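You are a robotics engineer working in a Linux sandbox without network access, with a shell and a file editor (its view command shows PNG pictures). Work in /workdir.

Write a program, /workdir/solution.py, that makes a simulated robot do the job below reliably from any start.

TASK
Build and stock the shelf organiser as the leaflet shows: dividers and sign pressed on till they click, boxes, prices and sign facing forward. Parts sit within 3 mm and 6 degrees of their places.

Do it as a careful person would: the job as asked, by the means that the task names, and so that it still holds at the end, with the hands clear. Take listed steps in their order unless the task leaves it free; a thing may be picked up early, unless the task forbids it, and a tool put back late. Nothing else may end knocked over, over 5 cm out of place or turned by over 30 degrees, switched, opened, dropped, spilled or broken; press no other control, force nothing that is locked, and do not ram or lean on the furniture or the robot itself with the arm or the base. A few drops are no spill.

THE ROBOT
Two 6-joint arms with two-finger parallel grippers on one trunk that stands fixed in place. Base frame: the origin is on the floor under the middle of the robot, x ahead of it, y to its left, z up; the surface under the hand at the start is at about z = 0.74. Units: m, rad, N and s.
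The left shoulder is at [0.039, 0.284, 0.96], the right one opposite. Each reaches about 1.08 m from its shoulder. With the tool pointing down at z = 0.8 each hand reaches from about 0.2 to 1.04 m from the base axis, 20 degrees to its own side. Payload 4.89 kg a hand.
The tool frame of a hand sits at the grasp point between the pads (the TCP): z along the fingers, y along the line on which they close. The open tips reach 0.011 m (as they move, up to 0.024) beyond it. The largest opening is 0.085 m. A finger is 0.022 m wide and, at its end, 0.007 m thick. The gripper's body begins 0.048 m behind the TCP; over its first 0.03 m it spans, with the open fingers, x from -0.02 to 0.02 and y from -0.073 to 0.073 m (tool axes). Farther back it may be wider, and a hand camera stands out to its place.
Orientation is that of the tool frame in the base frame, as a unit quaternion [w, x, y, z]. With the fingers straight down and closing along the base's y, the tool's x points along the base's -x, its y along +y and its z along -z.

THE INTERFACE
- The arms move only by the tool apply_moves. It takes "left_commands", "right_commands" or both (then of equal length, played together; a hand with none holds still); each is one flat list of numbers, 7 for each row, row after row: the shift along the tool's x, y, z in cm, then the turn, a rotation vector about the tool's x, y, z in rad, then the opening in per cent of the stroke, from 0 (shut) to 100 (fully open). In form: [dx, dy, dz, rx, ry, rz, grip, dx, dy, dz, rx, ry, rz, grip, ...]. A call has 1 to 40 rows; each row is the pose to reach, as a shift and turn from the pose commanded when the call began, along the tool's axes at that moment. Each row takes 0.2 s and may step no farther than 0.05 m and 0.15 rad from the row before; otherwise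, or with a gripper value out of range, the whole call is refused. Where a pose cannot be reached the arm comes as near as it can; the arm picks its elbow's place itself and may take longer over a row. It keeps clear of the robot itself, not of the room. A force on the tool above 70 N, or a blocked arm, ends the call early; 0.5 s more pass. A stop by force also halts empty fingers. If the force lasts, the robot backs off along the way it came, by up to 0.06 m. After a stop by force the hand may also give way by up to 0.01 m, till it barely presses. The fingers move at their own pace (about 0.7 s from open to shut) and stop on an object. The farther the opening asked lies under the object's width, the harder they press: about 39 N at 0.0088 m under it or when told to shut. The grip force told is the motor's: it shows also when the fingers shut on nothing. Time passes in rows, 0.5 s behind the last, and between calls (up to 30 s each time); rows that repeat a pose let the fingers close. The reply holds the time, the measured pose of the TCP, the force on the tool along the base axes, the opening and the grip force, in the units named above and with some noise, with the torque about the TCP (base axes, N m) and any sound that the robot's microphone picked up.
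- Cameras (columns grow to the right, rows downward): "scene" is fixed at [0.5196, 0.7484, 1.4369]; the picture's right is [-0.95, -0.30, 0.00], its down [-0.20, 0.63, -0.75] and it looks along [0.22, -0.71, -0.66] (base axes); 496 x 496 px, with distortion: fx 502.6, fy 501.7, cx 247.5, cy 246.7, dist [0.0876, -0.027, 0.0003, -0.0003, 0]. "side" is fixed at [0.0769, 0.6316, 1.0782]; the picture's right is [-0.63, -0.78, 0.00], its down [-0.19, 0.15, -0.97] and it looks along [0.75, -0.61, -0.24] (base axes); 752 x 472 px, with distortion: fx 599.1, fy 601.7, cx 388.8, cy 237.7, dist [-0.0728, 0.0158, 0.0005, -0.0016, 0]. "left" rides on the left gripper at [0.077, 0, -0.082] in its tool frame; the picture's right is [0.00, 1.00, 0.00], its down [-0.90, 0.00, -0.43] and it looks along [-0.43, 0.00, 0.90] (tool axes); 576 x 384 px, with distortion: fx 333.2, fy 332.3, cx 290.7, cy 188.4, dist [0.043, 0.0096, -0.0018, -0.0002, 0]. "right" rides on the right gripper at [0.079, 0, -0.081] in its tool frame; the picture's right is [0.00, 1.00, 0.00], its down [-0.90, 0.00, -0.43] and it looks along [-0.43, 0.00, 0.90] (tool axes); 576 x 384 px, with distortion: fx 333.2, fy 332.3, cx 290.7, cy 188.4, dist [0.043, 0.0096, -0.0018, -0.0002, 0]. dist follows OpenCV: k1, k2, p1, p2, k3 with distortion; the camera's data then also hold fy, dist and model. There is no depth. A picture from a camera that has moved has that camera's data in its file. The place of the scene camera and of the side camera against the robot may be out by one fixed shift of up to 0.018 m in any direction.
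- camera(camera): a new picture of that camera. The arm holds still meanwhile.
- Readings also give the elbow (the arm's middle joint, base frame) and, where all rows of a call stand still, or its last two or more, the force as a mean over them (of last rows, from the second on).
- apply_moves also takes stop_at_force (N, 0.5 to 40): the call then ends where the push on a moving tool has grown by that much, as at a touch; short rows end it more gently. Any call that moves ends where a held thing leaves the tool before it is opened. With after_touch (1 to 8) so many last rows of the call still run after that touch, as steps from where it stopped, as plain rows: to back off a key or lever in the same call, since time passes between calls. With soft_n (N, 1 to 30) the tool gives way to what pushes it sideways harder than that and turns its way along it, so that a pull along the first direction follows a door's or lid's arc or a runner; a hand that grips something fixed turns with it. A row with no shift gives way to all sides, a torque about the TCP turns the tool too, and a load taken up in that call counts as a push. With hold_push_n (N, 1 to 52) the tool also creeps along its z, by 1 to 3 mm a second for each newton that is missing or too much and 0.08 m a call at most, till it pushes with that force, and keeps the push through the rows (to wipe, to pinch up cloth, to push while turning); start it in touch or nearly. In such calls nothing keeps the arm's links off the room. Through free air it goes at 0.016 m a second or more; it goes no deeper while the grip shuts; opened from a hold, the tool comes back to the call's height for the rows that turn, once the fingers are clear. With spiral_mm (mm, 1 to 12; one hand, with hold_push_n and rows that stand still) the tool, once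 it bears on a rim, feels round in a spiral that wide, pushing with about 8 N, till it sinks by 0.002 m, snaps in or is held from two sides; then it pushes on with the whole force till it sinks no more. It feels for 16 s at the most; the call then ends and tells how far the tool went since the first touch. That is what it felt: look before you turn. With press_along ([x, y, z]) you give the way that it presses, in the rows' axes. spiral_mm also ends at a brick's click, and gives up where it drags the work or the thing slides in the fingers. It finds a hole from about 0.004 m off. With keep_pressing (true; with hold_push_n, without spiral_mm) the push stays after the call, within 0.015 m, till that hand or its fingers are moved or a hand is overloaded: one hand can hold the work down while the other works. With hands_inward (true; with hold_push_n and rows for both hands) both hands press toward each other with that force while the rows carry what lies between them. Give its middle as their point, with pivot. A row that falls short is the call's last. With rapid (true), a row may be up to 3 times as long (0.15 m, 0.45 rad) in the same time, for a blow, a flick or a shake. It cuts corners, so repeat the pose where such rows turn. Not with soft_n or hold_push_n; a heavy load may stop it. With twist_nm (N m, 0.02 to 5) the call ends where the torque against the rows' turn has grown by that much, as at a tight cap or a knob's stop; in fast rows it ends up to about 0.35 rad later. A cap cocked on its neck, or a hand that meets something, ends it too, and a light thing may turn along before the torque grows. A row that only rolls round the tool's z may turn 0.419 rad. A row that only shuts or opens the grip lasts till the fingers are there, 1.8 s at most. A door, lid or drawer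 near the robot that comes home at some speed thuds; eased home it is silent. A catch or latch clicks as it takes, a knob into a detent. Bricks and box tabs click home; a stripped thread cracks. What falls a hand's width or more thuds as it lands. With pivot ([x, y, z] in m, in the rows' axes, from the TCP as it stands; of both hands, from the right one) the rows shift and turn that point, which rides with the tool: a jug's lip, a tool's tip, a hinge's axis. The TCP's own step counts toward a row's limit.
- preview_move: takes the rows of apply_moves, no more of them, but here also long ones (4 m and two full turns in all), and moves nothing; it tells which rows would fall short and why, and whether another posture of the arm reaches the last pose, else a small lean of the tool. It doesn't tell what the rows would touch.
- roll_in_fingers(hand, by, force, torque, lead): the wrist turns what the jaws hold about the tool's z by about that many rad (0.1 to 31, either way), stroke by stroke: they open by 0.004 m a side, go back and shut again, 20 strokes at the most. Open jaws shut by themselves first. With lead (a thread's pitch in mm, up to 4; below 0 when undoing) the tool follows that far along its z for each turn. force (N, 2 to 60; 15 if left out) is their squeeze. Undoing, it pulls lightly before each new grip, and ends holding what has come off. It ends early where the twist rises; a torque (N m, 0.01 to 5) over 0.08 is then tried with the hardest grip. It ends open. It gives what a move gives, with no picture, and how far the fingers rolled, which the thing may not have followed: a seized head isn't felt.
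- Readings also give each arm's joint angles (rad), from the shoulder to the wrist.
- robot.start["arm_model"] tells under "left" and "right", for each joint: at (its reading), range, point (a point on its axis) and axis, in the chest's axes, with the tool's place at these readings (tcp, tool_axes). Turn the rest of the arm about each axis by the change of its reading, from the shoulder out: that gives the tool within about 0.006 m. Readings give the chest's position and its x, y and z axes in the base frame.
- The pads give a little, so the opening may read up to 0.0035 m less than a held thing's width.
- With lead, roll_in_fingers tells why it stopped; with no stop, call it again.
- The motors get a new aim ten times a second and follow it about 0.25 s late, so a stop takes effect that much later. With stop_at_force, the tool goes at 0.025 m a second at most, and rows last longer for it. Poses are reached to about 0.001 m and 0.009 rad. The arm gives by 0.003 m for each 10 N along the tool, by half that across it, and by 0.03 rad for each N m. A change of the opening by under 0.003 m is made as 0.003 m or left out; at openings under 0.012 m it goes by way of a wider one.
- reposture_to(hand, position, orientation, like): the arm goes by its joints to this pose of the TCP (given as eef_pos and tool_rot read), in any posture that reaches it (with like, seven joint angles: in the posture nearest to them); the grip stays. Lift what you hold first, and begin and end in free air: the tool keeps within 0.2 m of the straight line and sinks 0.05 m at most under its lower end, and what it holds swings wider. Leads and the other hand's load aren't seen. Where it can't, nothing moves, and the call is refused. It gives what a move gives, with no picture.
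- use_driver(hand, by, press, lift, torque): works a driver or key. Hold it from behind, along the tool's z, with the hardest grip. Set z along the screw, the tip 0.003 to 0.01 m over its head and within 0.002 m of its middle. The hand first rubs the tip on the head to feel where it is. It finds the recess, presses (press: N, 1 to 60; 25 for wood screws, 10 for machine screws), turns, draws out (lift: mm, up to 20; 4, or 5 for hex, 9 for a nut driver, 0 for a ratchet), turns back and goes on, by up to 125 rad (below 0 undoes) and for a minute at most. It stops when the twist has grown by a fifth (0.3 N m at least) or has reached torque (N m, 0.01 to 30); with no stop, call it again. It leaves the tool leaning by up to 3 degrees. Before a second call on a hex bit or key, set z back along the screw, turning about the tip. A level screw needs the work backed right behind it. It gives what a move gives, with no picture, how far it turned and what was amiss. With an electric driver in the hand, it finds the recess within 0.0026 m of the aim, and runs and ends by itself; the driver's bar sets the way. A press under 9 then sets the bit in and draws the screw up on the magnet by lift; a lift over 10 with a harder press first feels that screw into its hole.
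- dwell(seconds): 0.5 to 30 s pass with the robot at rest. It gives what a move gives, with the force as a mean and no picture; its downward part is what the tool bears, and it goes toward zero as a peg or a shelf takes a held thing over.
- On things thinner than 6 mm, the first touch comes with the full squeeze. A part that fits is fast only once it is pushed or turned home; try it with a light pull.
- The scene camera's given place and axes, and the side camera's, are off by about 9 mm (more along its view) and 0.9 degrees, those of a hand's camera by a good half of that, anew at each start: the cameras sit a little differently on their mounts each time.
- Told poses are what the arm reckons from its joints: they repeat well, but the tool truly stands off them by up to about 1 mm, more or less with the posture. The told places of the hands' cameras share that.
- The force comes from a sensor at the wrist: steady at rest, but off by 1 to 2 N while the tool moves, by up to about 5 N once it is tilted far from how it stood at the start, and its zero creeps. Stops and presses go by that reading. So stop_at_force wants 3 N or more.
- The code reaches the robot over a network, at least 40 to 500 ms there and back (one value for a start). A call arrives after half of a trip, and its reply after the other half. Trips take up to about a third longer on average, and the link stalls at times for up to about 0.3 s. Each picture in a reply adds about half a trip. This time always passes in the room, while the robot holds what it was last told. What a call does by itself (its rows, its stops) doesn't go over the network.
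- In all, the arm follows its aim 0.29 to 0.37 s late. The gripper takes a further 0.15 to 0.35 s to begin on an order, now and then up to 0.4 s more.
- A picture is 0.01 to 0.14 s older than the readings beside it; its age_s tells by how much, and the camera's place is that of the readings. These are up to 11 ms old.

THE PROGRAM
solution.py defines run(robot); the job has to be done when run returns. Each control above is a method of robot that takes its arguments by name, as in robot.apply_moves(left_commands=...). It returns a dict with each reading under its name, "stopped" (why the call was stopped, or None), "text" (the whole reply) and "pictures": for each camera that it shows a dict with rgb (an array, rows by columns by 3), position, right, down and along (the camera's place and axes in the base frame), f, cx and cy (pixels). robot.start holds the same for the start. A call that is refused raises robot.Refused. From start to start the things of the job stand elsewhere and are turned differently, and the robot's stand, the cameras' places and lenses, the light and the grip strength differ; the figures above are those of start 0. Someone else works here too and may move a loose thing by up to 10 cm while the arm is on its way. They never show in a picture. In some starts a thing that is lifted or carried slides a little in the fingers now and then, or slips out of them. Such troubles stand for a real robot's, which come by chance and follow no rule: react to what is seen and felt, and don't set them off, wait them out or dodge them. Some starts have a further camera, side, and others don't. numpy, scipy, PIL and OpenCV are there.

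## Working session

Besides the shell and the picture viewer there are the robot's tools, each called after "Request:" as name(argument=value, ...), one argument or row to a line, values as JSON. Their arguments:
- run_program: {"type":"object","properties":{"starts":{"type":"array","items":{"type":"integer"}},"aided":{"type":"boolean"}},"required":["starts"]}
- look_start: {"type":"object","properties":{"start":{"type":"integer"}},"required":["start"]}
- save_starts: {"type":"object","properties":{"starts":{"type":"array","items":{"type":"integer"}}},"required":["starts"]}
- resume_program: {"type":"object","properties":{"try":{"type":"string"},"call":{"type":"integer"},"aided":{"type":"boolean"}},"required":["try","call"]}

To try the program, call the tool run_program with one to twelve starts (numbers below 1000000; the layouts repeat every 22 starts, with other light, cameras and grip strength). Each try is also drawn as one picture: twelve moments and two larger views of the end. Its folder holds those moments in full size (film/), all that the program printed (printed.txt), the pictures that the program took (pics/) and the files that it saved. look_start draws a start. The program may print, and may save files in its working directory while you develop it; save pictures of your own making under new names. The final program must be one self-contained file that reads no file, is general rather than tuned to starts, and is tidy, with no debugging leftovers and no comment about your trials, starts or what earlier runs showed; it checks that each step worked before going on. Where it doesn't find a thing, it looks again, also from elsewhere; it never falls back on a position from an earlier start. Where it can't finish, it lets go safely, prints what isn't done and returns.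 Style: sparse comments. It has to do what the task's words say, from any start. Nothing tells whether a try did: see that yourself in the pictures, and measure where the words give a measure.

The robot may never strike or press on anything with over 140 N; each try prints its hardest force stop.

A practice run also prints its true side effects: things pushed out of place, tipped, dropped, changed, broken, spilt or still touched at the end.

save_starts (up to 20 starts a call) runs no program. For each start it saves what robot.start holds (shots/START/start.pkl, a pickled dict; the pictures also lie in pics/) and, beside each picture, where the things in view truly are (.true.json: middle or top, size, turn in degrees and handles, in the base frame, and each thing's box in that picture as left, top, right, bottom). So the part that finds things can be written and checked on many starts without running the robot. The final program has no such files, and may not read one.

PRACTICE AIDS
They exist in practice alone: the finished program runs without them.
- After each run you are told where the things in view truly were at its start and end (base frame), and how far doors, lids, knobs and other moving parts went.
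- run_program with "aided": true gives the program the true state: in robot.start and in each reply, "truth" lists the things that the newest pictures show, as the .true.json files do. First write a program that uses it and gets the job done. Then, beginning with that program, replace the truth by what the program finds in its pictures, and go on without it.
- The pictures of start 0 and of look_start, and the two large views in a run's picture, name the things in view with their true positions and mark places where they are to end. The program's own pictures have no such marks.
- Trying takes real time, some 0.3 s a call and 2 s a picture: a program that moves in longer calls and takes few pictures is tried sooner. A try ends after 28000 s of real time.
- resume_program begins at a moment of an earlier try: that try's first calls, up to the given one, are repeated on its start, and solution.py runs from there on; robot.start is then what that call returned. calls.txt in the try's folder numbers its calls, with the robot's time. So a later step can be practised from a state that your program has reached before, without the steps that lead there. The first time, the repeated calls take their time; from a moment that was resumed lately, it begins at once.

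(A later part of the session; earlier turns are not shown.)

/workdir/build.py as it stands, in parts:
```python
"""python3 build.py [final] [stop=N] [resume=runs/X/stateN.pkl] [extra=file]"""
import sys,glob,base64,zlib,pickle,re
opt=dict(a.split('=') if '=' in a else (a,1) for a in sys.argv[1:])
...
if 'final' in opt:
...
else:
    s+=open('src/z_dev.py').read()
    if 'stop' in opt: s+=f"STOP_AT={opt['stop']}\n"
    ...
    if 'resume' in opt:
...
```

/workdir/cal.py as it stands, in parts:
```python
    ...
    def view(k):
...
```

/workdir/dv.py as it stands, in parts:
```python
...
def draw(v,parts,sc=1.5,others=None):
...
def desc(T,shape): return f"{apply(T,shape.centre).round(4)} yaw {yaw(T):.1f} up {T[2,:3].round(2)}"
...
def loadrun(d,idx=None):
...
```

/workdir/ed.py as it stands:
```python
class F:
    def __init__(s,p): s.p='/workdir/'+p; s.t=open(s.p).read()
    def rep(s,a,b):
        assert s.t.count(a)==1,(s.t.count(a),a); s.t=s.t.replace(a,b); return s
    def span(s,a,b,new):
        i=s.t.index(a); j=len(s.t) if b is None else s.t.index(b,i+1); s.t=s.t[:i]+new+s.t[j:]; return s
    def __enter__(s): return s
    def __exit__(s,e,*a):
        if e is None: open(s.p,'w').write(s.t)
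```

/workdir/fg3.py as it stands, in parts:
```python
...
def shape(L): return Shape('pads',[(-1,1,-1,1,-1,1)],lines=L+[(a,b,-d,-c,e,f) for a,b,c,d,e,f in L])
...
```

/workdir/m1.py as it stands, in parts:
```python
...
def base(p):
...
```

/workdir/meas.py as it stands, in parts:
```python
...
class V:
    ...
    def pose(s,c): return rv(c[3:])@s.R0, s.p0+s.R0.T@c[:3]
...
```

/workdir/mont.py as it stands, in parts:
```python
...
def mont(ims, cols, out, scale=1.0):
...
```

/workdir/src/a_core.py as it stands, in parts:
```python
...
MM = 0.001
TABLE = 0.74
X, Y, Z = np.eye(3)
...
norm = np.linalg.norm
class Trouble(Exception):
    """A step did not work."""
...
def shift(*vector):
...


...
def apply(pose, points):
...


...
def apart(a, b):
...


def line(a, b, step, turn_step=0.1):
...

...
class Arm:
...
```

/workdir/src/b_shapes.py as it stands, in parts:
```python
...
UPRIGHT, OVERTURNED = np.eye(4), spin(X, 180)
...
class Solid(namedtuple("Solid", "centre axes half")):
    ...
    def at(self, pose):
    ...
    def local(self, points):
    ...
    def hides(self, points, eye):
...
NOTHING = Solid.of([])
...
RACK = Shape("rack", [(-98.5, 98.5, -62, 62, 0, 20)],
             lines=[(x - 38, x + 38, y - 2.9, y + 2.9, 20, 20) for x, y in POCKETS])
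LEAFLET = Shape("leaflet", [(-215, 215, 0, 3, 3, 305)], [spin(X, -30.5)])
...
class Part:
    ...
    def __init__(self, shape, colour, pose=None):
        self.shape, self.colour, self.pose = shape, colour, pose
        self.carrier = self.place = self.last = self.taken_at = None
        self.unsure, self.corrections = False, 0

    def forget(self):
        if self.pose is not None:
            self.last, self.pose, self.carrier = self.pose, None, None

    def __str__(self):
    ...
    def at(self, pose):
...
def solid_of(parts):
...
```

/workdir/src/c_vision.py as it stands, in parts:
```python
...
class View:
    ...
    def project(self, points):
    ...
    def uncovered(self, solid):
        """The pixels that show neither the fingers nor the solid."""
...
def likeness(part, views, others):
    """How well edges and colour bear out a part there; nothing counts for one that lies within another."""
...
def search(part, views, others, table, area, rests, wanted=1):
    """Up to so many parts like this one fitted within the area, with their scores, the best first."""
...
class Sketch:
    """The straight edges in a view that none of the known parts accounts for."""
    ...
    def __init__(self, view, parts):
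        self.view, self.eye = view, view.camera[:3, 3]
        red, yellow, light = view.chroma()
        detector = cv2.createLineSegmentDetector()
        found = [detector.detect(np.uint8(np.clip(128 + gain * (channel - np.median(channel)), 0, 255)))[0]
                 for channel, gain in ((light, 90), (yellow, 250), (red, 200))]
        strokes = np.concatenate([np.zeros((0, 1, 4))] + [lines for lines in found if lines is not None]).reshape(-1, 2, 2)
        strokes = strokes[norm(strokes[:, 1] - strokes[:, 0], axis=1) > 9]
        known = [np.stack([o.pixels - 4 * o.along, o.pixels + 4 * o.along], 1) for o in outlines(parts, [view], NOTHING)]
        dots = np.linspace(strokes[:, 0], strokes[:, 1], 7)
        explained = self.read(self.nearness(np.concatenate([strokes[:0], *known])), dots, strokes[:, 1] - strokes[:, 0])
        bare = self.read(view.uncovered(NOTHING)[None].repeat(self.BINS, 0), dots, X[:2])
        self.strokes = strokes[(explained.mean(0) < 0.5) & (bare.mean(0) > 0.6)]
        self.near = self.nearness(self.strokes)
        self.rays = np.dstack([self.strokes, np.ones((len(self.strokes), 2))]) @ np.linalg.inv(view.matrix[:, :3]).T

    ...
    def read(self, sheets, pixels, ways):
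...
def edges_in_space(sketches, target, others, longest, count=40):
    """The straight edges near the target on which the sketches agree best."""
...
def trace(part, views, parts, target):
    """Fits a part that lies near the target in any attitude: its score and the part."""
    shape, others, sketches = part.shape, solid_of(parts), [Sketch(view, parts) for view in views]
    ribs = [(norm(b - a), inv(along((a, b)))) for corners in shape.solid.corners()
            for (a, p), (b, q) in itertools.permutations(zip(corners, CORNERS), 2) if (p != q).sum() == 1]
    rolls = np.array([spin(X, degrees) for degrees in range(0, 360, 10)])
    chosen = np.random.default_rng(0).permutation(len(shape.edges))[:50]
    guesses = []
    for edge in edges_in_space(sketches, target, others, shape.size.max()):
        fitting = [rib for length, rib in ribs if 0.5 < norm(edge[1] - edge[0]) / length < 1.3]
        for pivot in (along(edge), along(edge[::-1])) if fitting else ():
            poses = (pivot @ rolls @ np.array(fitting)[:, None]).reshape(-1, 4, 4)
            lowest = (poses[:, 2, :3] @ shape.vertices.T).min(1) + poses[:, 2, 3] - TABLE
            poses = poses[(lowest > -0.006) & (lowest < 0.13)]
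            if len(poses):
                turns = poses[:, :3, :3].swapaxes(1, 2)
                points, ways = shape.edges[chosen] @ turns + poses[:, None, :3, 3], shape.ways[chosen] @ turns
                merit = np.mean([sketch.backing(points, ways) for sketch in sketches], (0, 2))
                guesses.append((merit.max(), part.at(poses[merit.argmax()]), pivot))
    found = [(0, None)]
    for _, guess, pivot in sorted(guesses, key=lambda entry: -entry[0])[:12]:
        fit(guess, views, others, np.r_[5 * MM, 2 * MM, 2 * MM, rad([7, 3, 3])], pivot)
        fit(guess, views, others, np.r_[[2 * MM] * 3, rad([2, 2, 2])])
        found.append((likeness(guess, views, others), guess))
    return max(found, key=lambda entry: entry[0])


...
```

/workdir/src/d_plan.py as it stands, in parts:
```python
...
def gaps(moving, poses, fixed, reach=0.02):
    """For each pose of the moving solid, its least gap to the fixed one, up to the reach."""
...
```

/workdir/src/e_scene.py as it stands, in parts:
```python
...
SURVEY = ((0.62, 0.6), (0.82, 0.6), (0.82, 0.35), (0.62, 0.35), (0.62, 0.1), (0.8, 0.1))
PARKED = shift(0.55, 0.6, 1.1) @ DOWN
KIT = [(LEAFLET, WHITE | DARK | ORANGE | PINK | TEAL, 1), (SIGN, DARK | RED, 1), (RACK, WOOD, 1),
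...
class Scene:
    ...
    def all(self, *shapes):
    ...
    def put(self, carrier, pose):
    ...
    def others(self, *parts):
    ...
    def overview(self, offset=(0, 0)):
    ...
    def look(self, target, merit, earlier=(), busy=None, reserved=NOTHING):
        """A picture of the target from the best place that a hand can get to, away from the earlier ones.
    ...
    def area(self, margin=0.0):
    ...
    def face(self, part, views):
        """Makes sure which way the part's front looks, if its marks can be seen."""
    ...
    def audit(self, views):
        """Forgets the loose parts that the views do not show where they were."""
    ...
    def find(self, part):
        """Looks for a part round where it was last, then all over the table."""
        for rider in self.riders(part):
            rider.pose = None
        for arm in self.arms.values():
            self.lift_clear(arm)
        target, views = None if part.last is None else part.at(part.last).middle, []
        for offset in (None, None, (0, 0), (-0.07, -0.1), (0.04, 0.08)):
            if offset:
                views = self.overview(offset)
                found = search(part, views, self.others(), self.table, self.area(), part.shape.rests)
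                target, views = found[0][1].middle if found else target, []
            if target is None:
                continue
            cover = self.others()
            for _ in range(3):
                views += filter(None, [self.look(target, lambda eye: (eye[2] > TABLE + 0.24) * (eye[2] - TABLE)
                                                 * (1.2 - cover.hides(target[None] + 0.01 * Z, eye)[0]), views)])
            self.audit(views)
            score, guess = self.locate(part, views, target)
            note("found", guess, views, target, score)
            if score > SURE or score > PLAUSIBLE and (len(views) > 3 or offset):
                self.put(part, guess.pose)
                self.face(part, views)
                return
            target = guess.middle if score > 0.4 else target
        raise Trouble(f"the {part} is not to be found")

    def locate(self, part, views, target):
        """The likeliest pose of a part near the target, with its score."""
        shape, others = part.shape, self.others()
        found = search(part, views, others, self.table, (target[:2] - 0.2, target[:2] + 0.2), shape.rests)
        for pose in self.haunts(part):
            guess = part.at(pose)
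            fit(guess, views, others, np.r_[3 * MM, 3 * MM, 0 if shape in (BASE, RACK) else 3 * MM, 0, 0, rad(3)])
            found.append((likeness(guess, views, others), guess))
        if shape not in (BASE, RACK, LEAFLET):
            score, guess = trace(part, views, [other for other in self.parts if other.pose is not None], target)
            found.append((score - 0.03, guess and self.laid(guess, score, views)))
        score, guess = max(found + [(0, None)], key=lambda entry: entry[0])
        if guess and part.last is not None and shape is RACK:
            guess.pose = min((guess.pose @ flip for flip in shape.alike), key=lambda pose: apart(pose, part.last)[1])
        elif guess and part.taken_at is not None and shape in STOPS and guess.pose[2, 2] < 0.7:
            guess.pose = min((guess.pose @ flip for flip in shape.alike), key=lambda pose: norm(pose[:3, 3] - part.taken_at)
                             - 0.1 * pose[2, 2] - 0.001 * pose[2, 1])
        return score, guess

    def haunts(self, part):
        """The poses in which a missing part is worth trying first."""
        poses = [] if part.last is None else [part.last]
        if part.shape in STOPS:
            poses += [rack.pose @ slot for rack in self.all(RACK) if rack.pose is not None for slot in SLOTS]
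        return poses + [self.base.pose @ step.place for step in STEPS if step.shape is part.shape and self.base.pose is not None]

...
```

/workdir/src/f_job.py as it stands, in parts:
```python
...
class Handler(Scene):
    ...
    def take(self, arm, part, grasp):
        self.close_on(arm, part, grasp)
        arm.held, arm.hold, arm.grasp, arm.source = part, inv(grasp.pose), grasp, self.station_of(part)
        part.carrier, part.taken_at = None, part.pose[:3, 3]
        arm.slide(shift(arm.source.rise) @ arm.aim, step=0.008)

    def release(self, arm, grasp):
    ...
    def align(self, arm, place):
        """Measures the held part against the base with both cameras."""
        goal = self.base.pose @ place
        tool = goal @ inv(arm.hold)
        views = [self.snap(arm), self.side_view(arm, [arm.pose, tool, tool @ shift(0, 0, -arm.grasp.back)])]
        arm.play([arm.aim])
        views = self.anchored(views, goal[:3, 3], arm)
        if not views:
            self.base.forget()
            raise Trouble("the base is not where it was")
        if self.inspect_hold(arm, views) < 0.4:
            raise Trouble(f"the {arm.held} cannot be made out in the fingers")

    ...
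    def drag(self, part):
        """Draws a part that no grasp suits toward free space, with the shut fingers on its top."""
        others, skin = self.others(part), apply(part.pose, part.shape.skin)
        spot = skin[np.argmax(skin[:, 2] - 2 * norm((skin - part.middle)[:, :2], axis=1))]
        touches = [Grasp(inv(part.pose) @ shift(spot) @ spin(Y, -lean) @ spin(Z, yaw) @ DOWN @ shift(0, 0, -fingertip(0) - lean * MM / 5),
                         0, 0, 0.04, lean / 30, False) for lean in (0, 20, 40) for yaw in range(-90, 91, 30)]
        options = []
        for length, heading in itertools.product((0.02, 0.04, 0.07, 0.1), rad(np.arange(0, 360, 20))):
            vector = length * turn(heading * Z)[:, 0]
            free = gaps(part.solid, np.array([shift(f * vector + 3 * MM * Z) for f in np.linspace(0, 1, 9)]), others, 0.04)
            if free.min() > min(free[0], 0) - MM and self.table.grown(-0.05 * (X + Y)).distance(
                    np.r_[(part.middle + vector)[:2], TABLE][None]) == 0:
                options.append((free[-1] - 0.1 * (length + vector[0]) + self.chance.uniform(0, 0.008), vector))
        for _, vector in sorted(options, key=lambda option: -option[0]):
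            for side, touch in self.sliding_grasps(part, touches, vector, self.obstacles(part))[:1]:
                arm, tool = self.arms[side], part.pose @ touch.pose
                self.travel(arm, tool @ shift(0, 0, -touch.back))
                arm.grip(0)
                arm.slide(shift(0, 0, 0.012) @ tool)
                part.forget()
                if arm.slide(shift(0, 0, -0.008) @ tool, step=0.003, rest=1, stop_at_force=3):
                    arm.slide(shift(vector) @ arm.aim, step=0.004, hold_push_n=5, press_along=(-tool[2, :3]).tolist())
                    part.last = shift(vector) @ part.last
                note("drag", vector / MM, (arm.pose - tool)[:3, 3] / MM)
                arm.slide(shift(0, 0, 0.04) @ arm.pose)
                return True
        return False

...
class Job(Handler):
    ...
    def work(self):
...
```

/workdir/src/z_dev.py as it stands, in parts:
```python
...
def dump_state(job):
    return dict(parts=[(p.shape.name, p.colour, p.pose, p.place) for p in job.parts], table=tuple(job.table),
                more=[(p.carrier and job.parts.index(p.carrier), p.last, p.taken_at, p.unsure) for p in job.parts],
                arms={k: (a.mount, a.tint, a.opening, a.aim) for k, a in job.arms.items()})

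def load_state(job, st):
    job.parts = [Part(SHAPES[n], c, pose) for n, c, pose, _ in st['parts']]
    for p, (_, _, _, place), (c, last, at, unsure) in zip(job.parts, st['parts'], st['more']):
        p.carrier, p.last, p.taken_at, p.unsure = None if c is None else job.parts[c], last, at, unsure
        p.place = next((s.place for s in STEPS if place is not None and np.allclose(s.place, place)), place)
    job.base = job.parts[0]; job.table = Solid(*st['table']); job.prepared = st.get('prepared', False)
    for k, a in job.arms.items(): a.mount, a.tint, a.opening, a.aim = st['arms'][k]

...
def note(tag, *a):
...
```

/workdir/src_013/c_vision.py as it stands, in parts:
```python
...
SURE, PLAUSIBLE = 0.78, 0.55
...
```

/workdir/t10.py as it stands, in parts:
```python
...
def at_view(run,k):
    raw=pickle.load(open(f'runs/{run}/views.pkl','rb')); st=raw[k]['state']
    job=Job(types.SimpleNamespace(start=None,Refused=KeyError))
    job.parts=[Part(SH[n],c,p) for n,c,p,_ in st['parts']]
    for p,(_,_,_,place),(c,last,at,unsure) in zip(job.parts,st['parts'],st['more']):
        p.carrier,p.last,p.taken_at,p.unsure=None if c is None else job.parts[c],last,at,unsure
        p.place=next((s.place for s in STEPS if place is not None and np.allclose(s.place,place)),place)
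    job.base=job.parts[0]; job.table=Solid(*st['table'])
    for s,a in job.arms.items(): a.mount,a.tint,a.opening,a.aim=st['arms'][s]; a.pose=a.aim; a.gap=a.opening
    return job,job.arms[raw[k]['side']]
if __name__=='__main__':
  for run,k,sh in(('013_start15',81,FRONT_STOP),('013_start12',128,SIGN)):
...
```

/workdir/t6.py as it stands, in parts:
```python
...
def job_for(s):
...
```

```bash
cd /workdir && grep -h -B3 "left the tool" runs/011_*/log.txt runs/010_*/log.txt | cut -c1-130 | grep -v '^--' | head -30; cat > t12.py <<'E'
import t6
from t6 import *
ST=[]
_p=Arm.play
def play(self,poses,rest=0,**o):
    if self.held:
        c=np.array([apply(p@self.hold,self.held.shape.centre) for p in poses]); low=np.array([apply(p@self.hold,self.held.shape.vertices)[:,2].min() for p in poses])-TABLE
        inside=(JOB.table.half[0,:2]-abs(JOB.table.local(c)[0,:,:2])).min(1); ST.extend(zip(inside,low))
    return _p(self,poses,rest,**o)
Arm.play=play
for s in (0,1,2,3,5,6,7,12,13,16):
    JOB=job_for(s); n=len(ST); JOB.work(); a=np.array(ST[n:]); print(s,len(a),'off',(a[:,0]<0).mean().round(3),'<3cm',(a[:,0]<.03).mean().round(3),'<6cm',(a[:,0]<.06).mean().round(2),'height pct',np.percentile(a[:,1],[50,90,100]).round(2))
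E
python3 t12.py
```

```text
[105 250s] leg divider [1.023 0.34  0.75 ] [('l', 'x14', [-0.0, 0.9, 0.5], [0.93, 0.38])]
[109 262s] seen v34 [ 0.5  0.  -0.7][ 0.  -0.2  0. ] 0.88
[112 269s] grip 0.014 0.0142 44.0 [ 0.2 -1.6  0.5]
[114]   !! None stopped in row 14 (left hand): the held thing left the tool; the commanded pose is now the measured one
[321 724s] leg front stop [0.74  0.439 0.776] [('l', 'y5', [-0.0, -0.0, 1.0], [0.74, 0.1])]
[326 740s] seen v81 [ 0.1  1.2 -0. ][ 0.2 -0.  -0.1] 0.69
[329 746s] grip 0.0048 0.005 40.7 [-0.4 -0.7  0.2]
[331]   !! None stopped in row 7 (left hand): the held thing left the tool; the commanded pose is now the measured one
[63 160s] seen v24 [-0.1 -0.1 -0. ][-0.  -0.  -0.2] 0.93
[66 166s] seen v25 [2.6 0.  0. ][-0.   0.  -0.1] 0.69
[69 171s] grip 0.0139 0.014 42.7 [-0.1 -3.4  0.5]
[70]   !! None stopped in row 9 (left hand): the held thing left the tool; the commanded pose is now the measured one
[70 174s] pulled stopped in row 9 (left hand): the held thing left the tool; the commanded pose is now the measured one [-62.5   9
0 1219 off 0.0 <3cm 0.007 <6cm 0.07 height pct [0.05 0.14 0.28]
1 1086 off 0.0 <3cm 0.006 <6cm 0.03 height pct [0.05 0.14 0.31]
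2 1203 off 0.0 <3cm 0.006 <6cm 0.03 height pct [0.06 0.14 0.23]
3 1194 off 0.0 <3cm 0.0 <6cm 0.0 height pct [0.06 0.14 0.23]
5 1130 off 0.0 <3cm 0.0 <6cm 0.04 height pct [0.05 0.14 0.33]
6 1079 off 0.0 <3cm 0.007 <6cm 0.06 height pct [0.06 0.13 0.28]
7 1204 off 0.0 <3cm 0.0 <6cm 0.06 height pct [0.07 0.15 0.28]
12 1004 off 0.0 <3cm 0.0 <6cm 0.01 height pct [0.06 0.13 0.28]
13 1296 off 0.0 <3cm 0.0 <6cm 0.07 height pct [0.05 0.15 0.3 ]
16 1192 off 0.0 <3cm 0.0 <6cm 0.07 height pct [0.06 0.15 0.22]grep: runs/010_*/log.txt: No such file or directory
```

```bash
cd /workdir && python3 build.py drops='range(20)'
```

```text
(no output)
```

Request:
run_program(
  starts=[18],
  aided=true,
)

```text
start 18: the program ran to its end; ended at 1869 s after 703 calls; force stops 0; side effects: none; picture: runs/014_start18/film.png
truly, at the start (base frame, m): shelf organiser base middle [0.848, 0.052, 0.75], turned -91.0 degrees; clear front stop middle [0.661, 0.369, 0.776], turned -80.0 degrees; clear front stop middle [0.705, 0.377, 0.776], turned -80.0 degrees; clear front stop middle [0.749, 0.385, 0.776], turned -80.0 degrees; grey back stop middle [0.681, 0.267, 0.786], turned -80.0 degrees; grey back stop middle [0.725, 0.275, 0.786], turned -80.0 degrees; grey back stop middle [0.769, 0.283, 0.786], turned -80.0 degrees; pink rose mask box middle [0.828, -0.325, 0.8], turned -143.0 degrees; pink rose mask box middle [0.783, -0.494, 0.8], turned 126.0 degrees; pink price clip middle [0.665, -0.125, 0.758], turned -97.0 degrees; teal sea spray box middle [0.876, -0.435, 0.8], turned 80.0 degrees; teal sea spray box middle [0.659, 0.126, 0.8], turned -146.0 degrees; teal price clip middle [0.688, -0.013, 0.758], turned 122.0 degrees; orange ginger tonic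 box middle [0.682, -0.279, 0.8], turned 114.0 degrees; orange ginger tonic box middle [1.005, -0.046, 0.8], turned -73.0 degrees; orange price clip middle [0.817, -0.243, 0.758], turned 68.0 degrees
truly, at the end (base frame, m): shelf organiser base middle [0.818, 0.035, 0.75], turned -91.0 degrees; clear front stop middle [0.665, 0.369, 0.776], turned -80.0 degrees; clear front stop middle [0.709, 0.377, 0.776], turned -80.0 degrees; clear front stop middle [0.753, 0.385, 0.776], turned -80.0 degrees; grey back stop middle [0.848, 0.038, 0.814], turned -82.0 degrees; grey back stop middle [0.856, 0.036, 0.795], turned 89.0 degrees; grey back stop middle [0.858, 0.12, 0.794], turned 89.0 degrees; pink rose mask box middle [0.828, -0.325, 0.8], turned -143.0 degrees; pink rose mask box middle [0.783, -0.494, 0.8], turned 126.0 degrees; pink price clip middle [0.665, -0.125, 0.758], turned -97.0 degrees; teal sea spray box middle [0.876, -0.435, 0.8], turned 80.0 degrees; teal sea spray box middle [0.659, 0.126, 0.8], turned -146.0 degrees; teal price clip middle [0.688, -0.013, 0.758], turned 122.0 degrees; orange ginger tonic box middle [0.682, -0.279, 0.8], turned 114.0 degrees; orange ginger tonic box middle [1.005, -0.046, 0.8], turned -73.0 degrees; orange price clip middle [0.817, -0.243, 0.758], turned 68.0 degrees
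Stopped: there is no more headway.
Not in place: back stop, front stop, front stop, front stop, pink price clip, teal price clip, orange price clip, pink box, teal box, orange box, pink box, teal box, orange box, sign
cpu 208 calls 703 views 190 t 1868.5
```

```bash
cd /workdir && python3 lg.py '014_*' 150 | grep -v '??' | tail -75
```

```text
## runs/014_start18
s [48 95s] pull [-40. -20.   0.] [] left
s [56 144s] pulled None [-37.1 -16.6  -1.7]
s [70 178s] found v23 v24 v25 base [0.818 0.035 0.746] [ 0. -0.  1.] 0.90
s0 [80] INJECTED drop of divider at [0.95  0.204 0.799]
s0 the divider slipped out of the fingers; trying again
s0 [89 223s] found v27 v28 v29 divider [0.946 0.169 0.759] [-0.    0.93  0.37] 0.89
s1 [134] INJECTED drop of divider at [0.923 0.362 0.784]
s1 the divider slipped out of the fingers; trying again
s1 [143 338s] found v37 v38 v39 divider [0.95  0.382 0.75 ] [0. 1. 0.] 0.84
s2 [202] INJECTED drop of divider at [0.741 0.555 0.809]
s2 the divider slipped out of the fingers; trying again
s2 [210 475s] found v50 v51 v52 divider [0.813 0.549 0.75 ] [-0.  1.  0.] 0.83
s3 [283] INJECTED drop of divider at [0.876 0.435 0.79 ]
s3 the divider slipped out of the fingers; trying again
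s3 [293 642s] found v66 v67 v68 divider [0.855 0.536 0.75 ] [-0.  1.  0.] 0.83
s4 [338] INJECTED drop of back stop at [0.776 0.273 0.803]
s4 the back stop slipped out of the fingers; trying again
s4 [346 754s] found v76 v77 v78 back stop [0.771 0.283 0.788] [0. 0. 1.] 0.80
s5 [377] INJECTED drop of back stop at [0.761 0.241 0.85 ]
s5 the back stop slipped out of the fingers; trying again
s5 [386 837s] found v85 v86 v87 back stop [0.699 0.27  0.793] [-0.01  0.62  0.78] 0.84
s6 [431] INJECTED drop of back stop at [ 0.859 -0.051  0.869]
s6 the back stop slipped out of the fingers; trying again
s6 [442 960s] found v97 v98 v99 back stop [ 1.065 -0.044  0.841] [-0.02  0.44  0.9 ] 0.53
s6 [450 989s] found v97 v98 v99 v100 v101 v102 back stop [ 1.12  -0.037  0.78 ] [0.02 0.38 0.92] 0.56
s6 no back stop can be brought to its place; trying again
s6 [460 1027s] found v103 v104 v105 back stop [ 1.159 -0.053  0.773] [0.   0.52 0.86] 0.85
s6 no back stop can be brought to its place; trying again
s6 [469 1061s] found v106 v107 v108 back stop [ 1.161 -0.053  0.777] [0.   0.52 0.86] 0.90
s6 no back stop can be brought to its place; trying again
s6 [478 1095s] found v109 v110 v111 back stop [ 1.127 -0.043  0.781] [ 0.95  0.32 -0.01] 0.73
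s6 [486 1119s] found v109 v110 v111 v112 v113 v114 back stop [ 1.166 -0.054  0.775] [0.   0.52 0.86] 0.71
s6 no back stop can be brought to its place; trying again
s6 [495 1158s] found v115 v116 v117 back stop [ 1.126 -0.042  0.781] [ 0.94  0.33 -0.01] 0.68
s6 [503 1182s] found v115 v116 v117 v118 v119 v120 back stop [ 1.166 -0.054  0.775] [0.   0.52 0.86] 0.74
s6 no back stop can be brought to its place; trying again
s6 [512 1221s] found v121 v122 v123 back stop [ 1.128 -0.037  0.792] [0.01 0.47 0.88] 0.54
s6 [520 1245s] found v121 v122 v123 v124 v125 v126 back stop [ 1.167 -0.054  0.775] [0.   0.52 0.86] 0.73
s6 no back stop can be brought to its place; trying again
s6 [529 1284s] found v127 v128 v129 back stop [ 1.143 -0.037  0.803] [0.74 0.44 0.51] 0.72
s6 [539 1321s] found v127 v128 v129 v130 v131 v132 back stop [ 1.166 -0.054  0.775] [0.   0.52 0.86] 0.73
s6 no back stop can be brought to its place; trying again
s6 [549 1360s] found v133 v134 v135 back stop [ 1.121 -0.067  0.779] [0.84 0.54 0.11] 0.53
s6 [559 1393s] found v133 v134 v135 v136 v137 v138 back stop [ 1.121 -0.037  0.778] [-0.02  0.4   0.92] 0.52
s6 [593 1467s] found v151 v152 v153 back stop [ 1.156 -0.045  0.781] [-0.88  0.47 -0.02] 0.81
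s6 no back stop can be brought to its place; trying again
s6 [602 1500s] found v154 v155 v156 back stop [ 1.147 -0.057  0.796] [0.79 0.44 0.42] 0.70
s6 [612 1532s] found v154 v155 v156 v157 v158 v159 back stop [ 1.155 -0.044  0.782] [-0.88  0.47 -0.02] 0.83
s6 no back stop can be brought to its place; trying again
s6 [620 1566s] found v160 v161 v162 back stop [ 1.119 -0.066  0.785] [ 0.85  0.52 -0.1 ] 0.54
s6 [630 1600s] found v160 v161 v162 v163 v164 v165 back stop [ 1.155 -0.042  0.782] [-0.88  0.47 -0.02] 0.87
s6 no back stop can be brought to its place; trying again
s6 [638 1631s] found v166 v167 v168 back stop [ 1.149 -0.045  0.792] [-0.42  0.44  0.79] 0.74
s6 [648 1664s] found v166 v167 v168 v169 v170 v171 back stop [ 1.155 -0.041  0.782] [-0.88  0.47 -0.02] 0.82
s6 no back stop can be brought to its place; trying again
s6 [656 1699s] found v172 v173 v174 back stop [ 1.124 -0.043  0.784] [0.93 0.36 0.07] 0.57
s6 [664 1723s] found v172 v173 v174 v175 v176 v177 back stop [ 1.156 -0.041  0.782] [-0.88  0.47 -0.02] 0.85
s6 no back stop can be brought to its place; trying again
s6 [673 1761s] found v178 v179 v180 back stop [ 1.152 -0.04   0.786] [0.77 0.44 0.47] 0.67
s6 [683 1792s] found v178 v179 v180 v181 v182 v183 back stop [ 1.162 -0.04   0.779] [-0.88  0.47 -0.02] 0.58
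s6 no back stop can be brought to its place; trying again
s6 [691 1825s] found v184 v185 v186 back stop [ 1.133 -0.054  0.809] [-0.72  0.47  0.51] 0.66
s6 [701 1856s] found v184 v185 v186 v187 v188 v189 back stop [ 1.271 -0.125  0.742] [ 0.  1. -0.] 0.63
s6 no back stop can be brought to its place; trying again
s6 Stopped: there is no more headway.
s6 Not in place: back stop, front stop, front stop, front stop, pink price clip, teal price clip, orange price clip, pink box, teal box, orange box, pink
s6 cpu 208 calls 703 views 190 t 1868.5
   err rms true [1.2 0.6 0.5] seen-true [0.6 0.4 0.5] []
```

```bash
cd /workdir && python3 sv.py 014_start18 '[97,98,99,100,101,102]' 3 0.8 '(30,0,546,384)' raw; grep -A12 "INJECTED drop of back stop at \[ 0.859" runs/014_start18/log.txt | cut -c1-130
```

```text
[431] INJECTED drop of back stop at [ 0.859 -0.051  0.869]
the back stop slipped out of the fingers; trying again
[436]   ?? grey back stop [0.848, 0.038, 0.814] -82.0 tilt 48 lost
[442 960s] audit v98 [-0.3 -1.4  0. ][-0.   0.  -0.3] 0.43 sign 
[442 960s] audit v98 [ 1.6 -0.7 -0. ][ 0. -0.  1.] 0.79 pink box 
[442 960s] found v97 v98 v99 back stop [ 1.065 -0.044  0.841] [-0.02  0.44  0.9 ] 0.53
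[450 989s] audit v98 v101 v102 [ 1.6 -0.7 -0. ][ 0. -0.  1.] 0.79 pink box 
[450 989s] found v97 v98 v99 v100 v101 v102 back stop [ 1.12  -0.037  0.78 ] [0.02 0.38 0.92] 0.56
no back stop can be brought to its place; trying again
[460 1027s] found v103 v104 v105 back stop [ 1.159 -0.053  0.773] [0.   0.52 0.86] 0.85
no back stop can be brought to its place; trying again
[469 1061s] found v106 v107 v108 back stop [ 1.161 -0.053  0.777] [0.   0.52 0.86] 0.90
no back stop can be brought to its place; trying again
```

View /workdir/tmp/a.png

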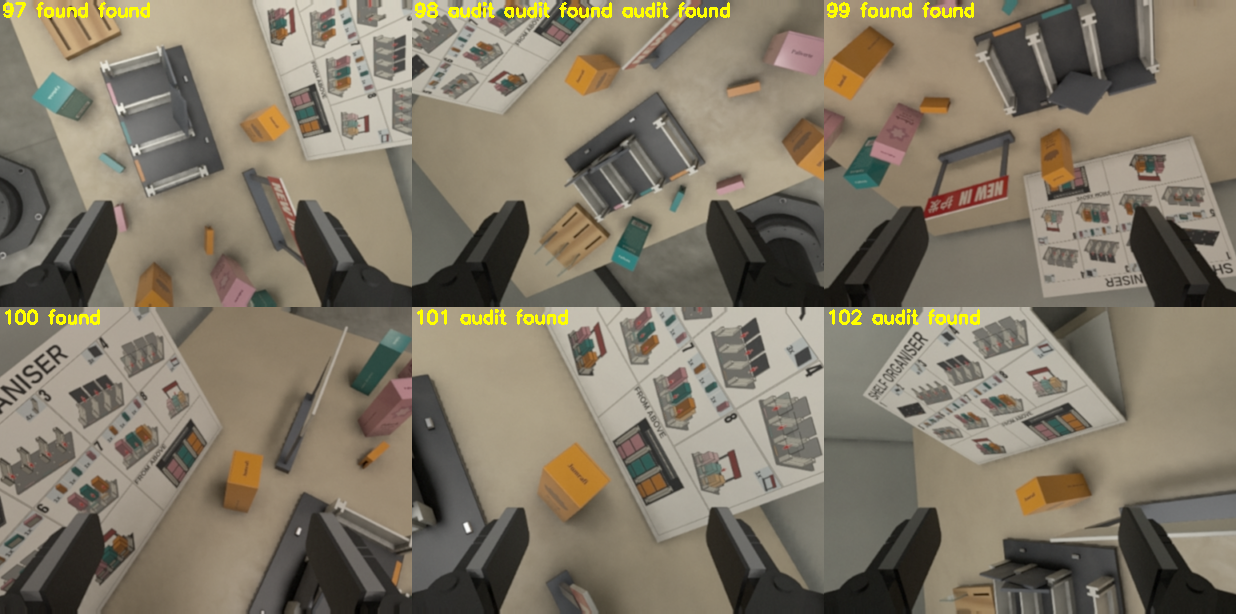

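```bash
cd /workdir && cat > t13.py <<'E'
"""t13.py run views shape: rerun locate"""
from t10 import *
def setup(run,ks,shape):
    job,arm=at_view(run,ks[0]); W=loadrun(run,ks); part=next(p for p in job.all(shape) if p.pose is None)
    return job,part,list(W.values())
if __name__=='__main__':
    job,part,V=setup(sys.argv[1],eval(sys.argv[2]),SH[sys.argv[3]]); target=part.at(part.last).middle; print(target,[desc(p.pose,p.shape) for p in job.all(LEAFLET)])
    known=[p for p in job.parts if p.pose is not None]; S=[Sketch(v,known) for v in V]; ims=[]
    E=edges_in_space(S,target,job.others(),part.shape.size.max())
    t=time.time(); score,g=job.locate(part,V,target); print(score,g and desc(g.pose,g.shape),time.time()-t)
    for v,s in zip(V,S):
        im=draw(v,[g]+job.all(LEAFLET) if g else [],1.1,NOTHING)
        for a,b in (s.strokes*1.1).astype(int): cv2.line(im,tuple(a),tuple(b),(0,0,255),1)
        for e in E: a,b=(v.project(e)[0]*1.1).astype(int); cv2.line(im,tuple(a),tuple(b),(255,255,0),1)
        ims.append(im)
    mont(ims,2,'tmp/a.png')
E
python3 t13.py 014_start18 '[97,98,99]' 'back stop'
```

```text
[ 0.8594 -0.0505  0.9116] ['[1.1827 0.0482 0.8719] yaw -89.9 up [-0.   -0.51  0.86]']
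0.5308078181345466 [ 1.0646 -0.0442  0.8407] yaw -88.6 up [-0.02  0.44  0.9 ] 2.8486483097076416
```

View /workdir/tmp/a.png

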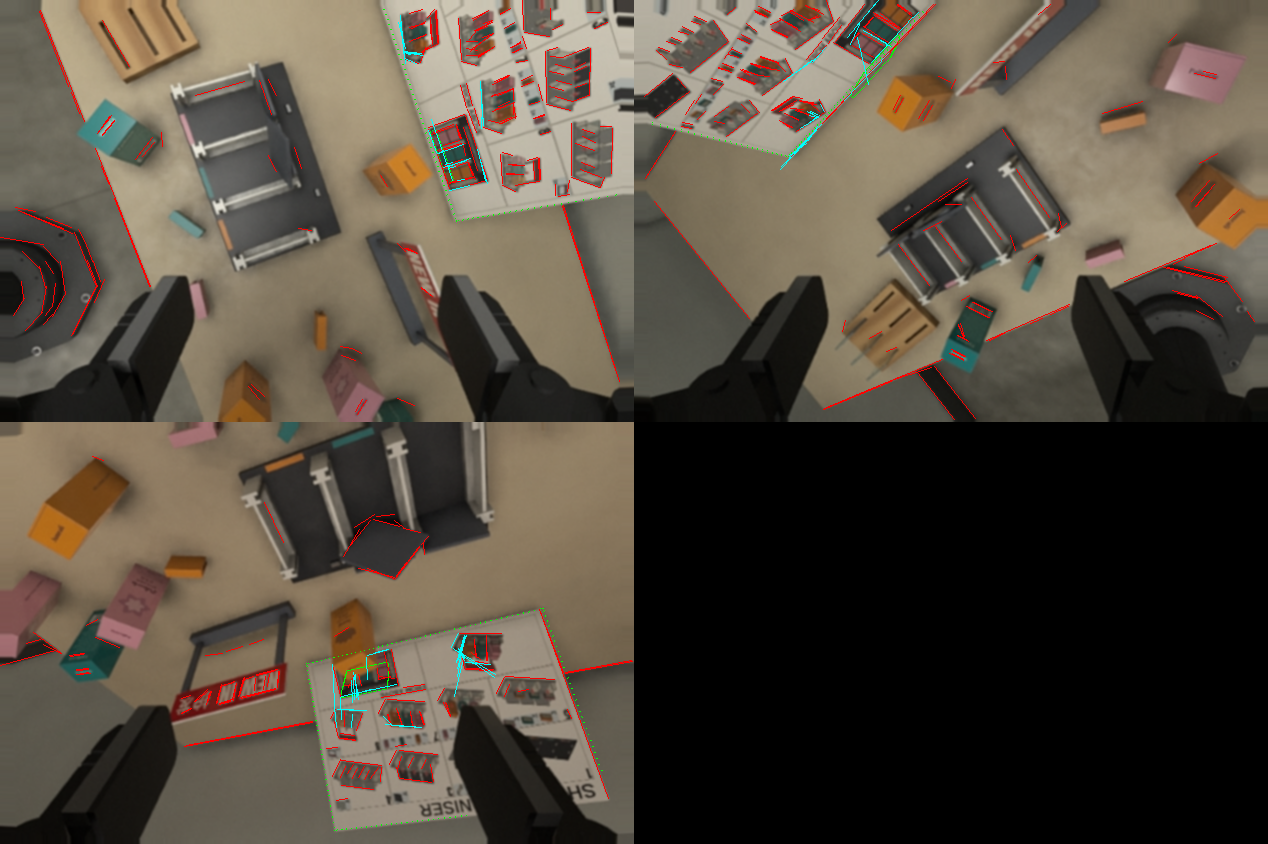

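```bash
cd /workdir && python3 - <<'E'
from ed import F
with F('src/c_vision.py') as f:
    f.rep("        bare = self.read(view.uncovered(NOTHING)[None].repeat(self.BINS, 0), dots, X[:2])",
          "        unprinted = view.uncovered(solid_of(part for part in parts if part.shape is LEAFLET))\n        bare = self.read(unprinted[None].repeat(self.BINS, 0), dots, X[:2])")
    f.rep('''        found.append((likeness(guess, views, others), guess))
    return max(found, key=lambda entry: entry[0])''','''        lowest = apply(guess.pose, shape.vertices)[:, 2].min()
        afloat = min(lowest - TABLE, gaps(guess.solid, UPRIGHT[None], others)[0]) > 5 * MM
        found.append((likeness(guess, views, others) * (0.6 if afloat else 1), guess))
    return max(found, key=lambda entry: entry[0])''')
E
python3 t13.py 014_start18 '[97,98,99]' 'back stop'
```

```text
[ 0.8594 -0.0505  0.9116] ['[1.1827 0.0482 0.8719] yaw -89.9 up [-0.   -0.51  0.86]']
0.6108359985927055 [0.8675 0.0438 0.7921] yaw -86.4 up [-0.8   0.05  0.59] 2.70820951461792
```

View /workdir/tmp/a.png

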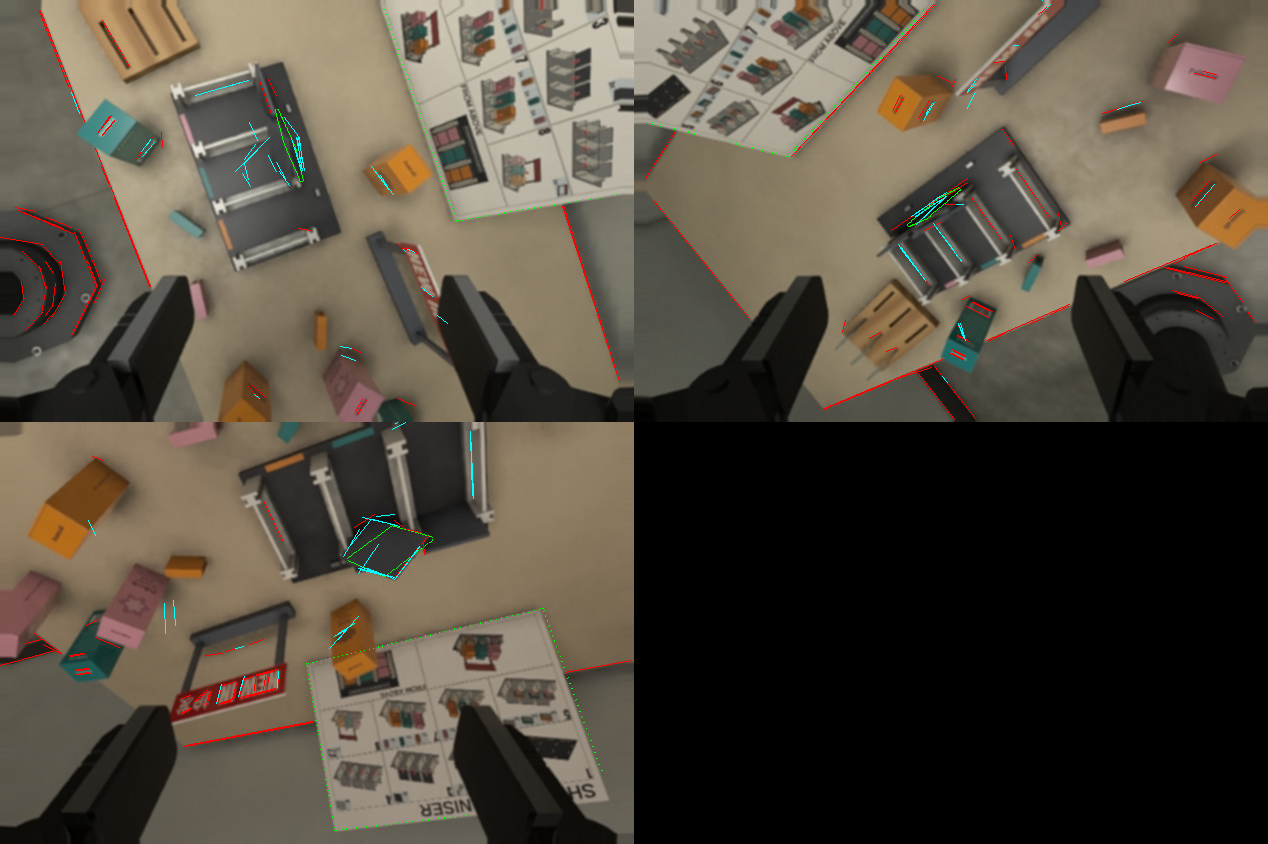

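```bash
cd /workdir && grep -n "\.last\b\|taken_at" src/*.py | grep -v z_dev && python3 - <<'E'
from ed import F
with F('src/b_shapes.py') as f:
    f.rep("self.carrier = self.place = self.last = self.taken_at = None\n","self.carrier = self.place = self.taken_at = None\n        self.trail = []\n")
    f.rep('''        if self.pose is not None:
            self.last, self.pose, self.carrier = self.pose, None, None
''','''        """Marks the part as missing. Its trail is where it has been missed since a hand last moved it."""
        if self.pose is not None:
            self.trail.append(self.pose)
            self.pose = self.carrier = None
''')
with F('src/e_scene.py') as f:
    f.span("        target, views = None if part.last is None","    def locate(",'''        spots = [apply(pose, part.shape.centre) for pose in part.trail]
        target, views = next((spot for spot in spots[::-1] if norm((spot - spots[0])[:2]) < 0.15), None), []
        for offset, distance, enough in SEARCH:
            if offset:
                views = self.overview(offset)
                found = search(part, views, self.others(), self.table, self.area(), part.shape.rests)
                target, views = found[0][1].middle if found else target, []
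            if target is None:
                continue
            target = np.r_[target[:2], min(target[2], TABLE + 0.05)]
            views = self.circle(target, max(distance, 2.5 * part.shape.radius), views)
            self.audit(views)
            score, guess = self.locate(part, views, target)
            note("found", guess, views, target, score)
            if score > enough:
                self.put(part, guess.pose)
                self.face(part, views)
                return
            target = guess.middle if score > 0.4 else target
        raise Trouble(f"the {part} is not to be found")

    def circle(self, target, distance, views):
        """The views and three more of the target, from about that distance."""
        cover = self.others()
        points = target + 0.03 * np.array([Z, X + Z / 2, Y + Z / 2, Z / 2 - X, Z / 2 - Y])

        def merit(eye):
            sight = eye - target
            fitness = np.exp(-((norm(sight) - distance) / 0.12) ** 2 - ((sight[2] / norm(sight) - 0.85) / 0.35) ** 2)
            return fitness * (1.1 - cover.hides(points, eye).mean())

        for _ in range(3):
            views = views + list(filter(None, [self.look(target, merit, views)]))
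        return views

''')
    f.rep('''        if guess and part.last is not None and shape is RACK:
            guess.pose = min((guess.pose @ flip for flip in shape.alike), key=lambda pose: apart(pose, part.last)[1])''','''        if guess and part.trail and shape is RACK:
            guess.pose = min((guess.pose @ flip for flip in shape.alike), key=lambda pose: apart(pose, part.trail[-1])[1])''')
    f.rep("poses = [] if part.last is None else [part.last]","poses = part.trail[-2:]")
    f.rep("PARKED = shift(",'''# Rounds of a search: the shift of a fresh overview, if any; how far off to look; the score that will do.
SEARCH = ((None, 0.38, SURE), (None, 0.24, 0.7), (None, 0.3, PLAUSIBLE), ((0, 0), 0.3, 0.7), (None, 0.24, PLAUSIBLE),
          ((-0.07, -0.1), 0.3, PLAUSIBLE), ((0.04, 0.08), 0.3, PLAUSIBLE))
PARKED = shift(''')
with F('src/f_job.py') as f:
    f.rep("part.carrier, part.taken_at = None, part.pose[:3, 3]","part.carrier, part.trail, part.taken_at = None, [], part.pose[:3, 3]")
    f.rep("part.last = shift(vector) @ part.last","part.trail = [shift(vector) @ part.trail[-1]]")
    f.rep("        self.base.forget()\n        self.release(arm, grasp)","        self.base.trail = []\n        self.base.forget()\n        self.release(arm, grasp)")
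with F('src/z_dev.py') as f:
    f.rep("p.last, p.taken_at, p.unsure) for p","list(p.trail), p.taken_at, p.unsure) for p")
    f.rep("p.carrier, p.last, p.taken_at, p.unsure = None if c is None else job.parts[c], last, at, unsure","p.carrier, p.trail, p.taken_at, p.unsure = None if c is None else job.parts[c], last if isinstance(last, list) else [last] * (last is not None), at, unsure")
with F('t10.py') as f: f.rep("p.carrier,p.last,p.taken_at,p.unsure=None if c is None else job.parts[c],last,at,unsure","p.carrier,p.trail,p.taken_at,p.unsure=None if c is None else job.parts[c],last if isinstance(last,list) else [last]*(last is not None),at,unsure")
with F('t13.py') as f: f.rep("part.at(part.last)","part.at(part.trail[-1])")
with F('t6.py') as f: f.rep("p.last)","p.trail[-1])")
E
python3 build.py drops='range(6,20)' resume=runs/014_start18/state6.pkl
```

```text
src/b_shapes.py:171:        self.carrier = self.place = self.last = self.taken_at = None
src/b_shapes.py:176:            self.last, self.pose, self.carrier = self.pose, None, None
src/e_scene.py:214:        target, views = None if part.last is None else part.at(part.last).middle, []
src/e_scene.py:248:        if guess and part.last is not None and shape is RACK:
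src/e_scene.py:249:            guess.pose = min((guess.pose @ flip for flip in shape.alike), key=lambda pose: apart(pose, part.last)[1])
src/e_scene.py:250:        elif guess and part.taken_at is not None and shape in STOPS and guess.pose[2, 2] < 0.7:
src/e_scene.py:251:            guess.pose = min((guess.pose @ flip for flip in shape.alike), key=lambda pose: norm(pose[:3, 3] - part.taken_at)
src/e_scene.py:257:        poses = [] if part.last is None else [part.last]
src/f_job.py:47:        part.carrier, part.taken_at = None, part.pose[:3, 3]
src/f_job.py:204:                    part.last = shift(vector) @ part.last
call 422
```

Request:
resume_program(
  try="014_start18",
  call=422,
  aided=true,
)

```text
start 18: the program ran to its end; ended at 2756 s after 813 calls; force stops 0; side effects: none; picture: runs/015_start18/film.png
truly, at the start (base frame, m): shelf organiser base middle [0.848, 0.052, 0.75], turned -91.0 degrees; clear front stop middle [0.661, 0.369, 0.776], turned -80.0 degrees; clear front stop middle [0.705, 0.377, 0.776], turned -80.0 degrees; clear front stop middle [0.749, 0.385, 0.776], turned -80.0 degrees; grey back stop middle [0.681, 0.267, 0.786], turned -80.0 degrees; grey back stop middle [0.725, 0.275, 0.786], turned -80.0 degrees; grey back stop middle [0.769, 0.283, 0.786], turned -80.0 degrees; pink rose mask box middle [0.828, -0.325, 0.8], turned -143.0 degrees; pink rose mask box middle [0.783, -0.494, 0.8], turned 126.0 degrees; pink price clip middle [0.665, -0.125, 0.758], turned -97.0 degrees; teal sea spray box middle [0.876, -0.435, 0.8], turned 80.0 degrees; teal sea spray box middle [0.659, 0.126, 0.8], turned -146.0 degrees; teal price clip middle [0.688, -0.013, 0.758], turned 122.0 degrees; orange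 ginger tonic box middle [0.682, -0.279, 0.8], turned 114.0 degrees; orange ginger tonic box middle [1.005, -0.046, 0.8], turned -73.0 degrees; orange price clip middle [0.817, -0.243, 0.758], turned 68.0 degrees
truly, at the end (base frame, m): shelf organiser base middle [0.818, 0.035, 0.75], turned -91.0 degrees; clear front stop middle [0.744, 0.037, 0.784], turned 89.0 degrees; clear front stop middle [0.745, 0.122, 0.784], turned 89.0 degrees; clear front stop middle [0.742, -0.049, 0.784], turned 89.0 degrees; grey back stop middle [0.855, -0.05, 0.794], turned -91.0 degrees; grey back stop middle [0.856, 0.036, 0.794], turned 89.0 degrees; grey back stop middle [0.857, 0.12, 0.794], turned 89.0 degrees; pink rose mask box middle [0.828, 0.121, 0.812], turned -91.0 degrees; pink rose mask box middle [0.78, 0.122, 0.812], turned -91.0 degrees; pink price clip middle [0.745, 0.121, 0.808], turned -91.0 degrees; teal sea spray box middle [0.778, 0.037, 0.812], turned -91.0 degrees; teal sea spray box middle [0.828, 0.035, 0.812], turned -91.0 degrees; teal price clip middle [0.744, 0.036, 0.808], turned -91.0 degrees; orange ginger tonic box middle [0.777, -0.049, 0.812], turned -91.0 degrees; orange ginger tonic box middle [0.826, -0.049, 0.812], turned -91.0 degrees; orange price clip middle [0.742, -0.048, 0.808], turned -91.0 degrees
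the pink box is not in its place; trying again
The organiser is built and stocked.
cpu 164 calls 1235 views 181 t 2755.8
```

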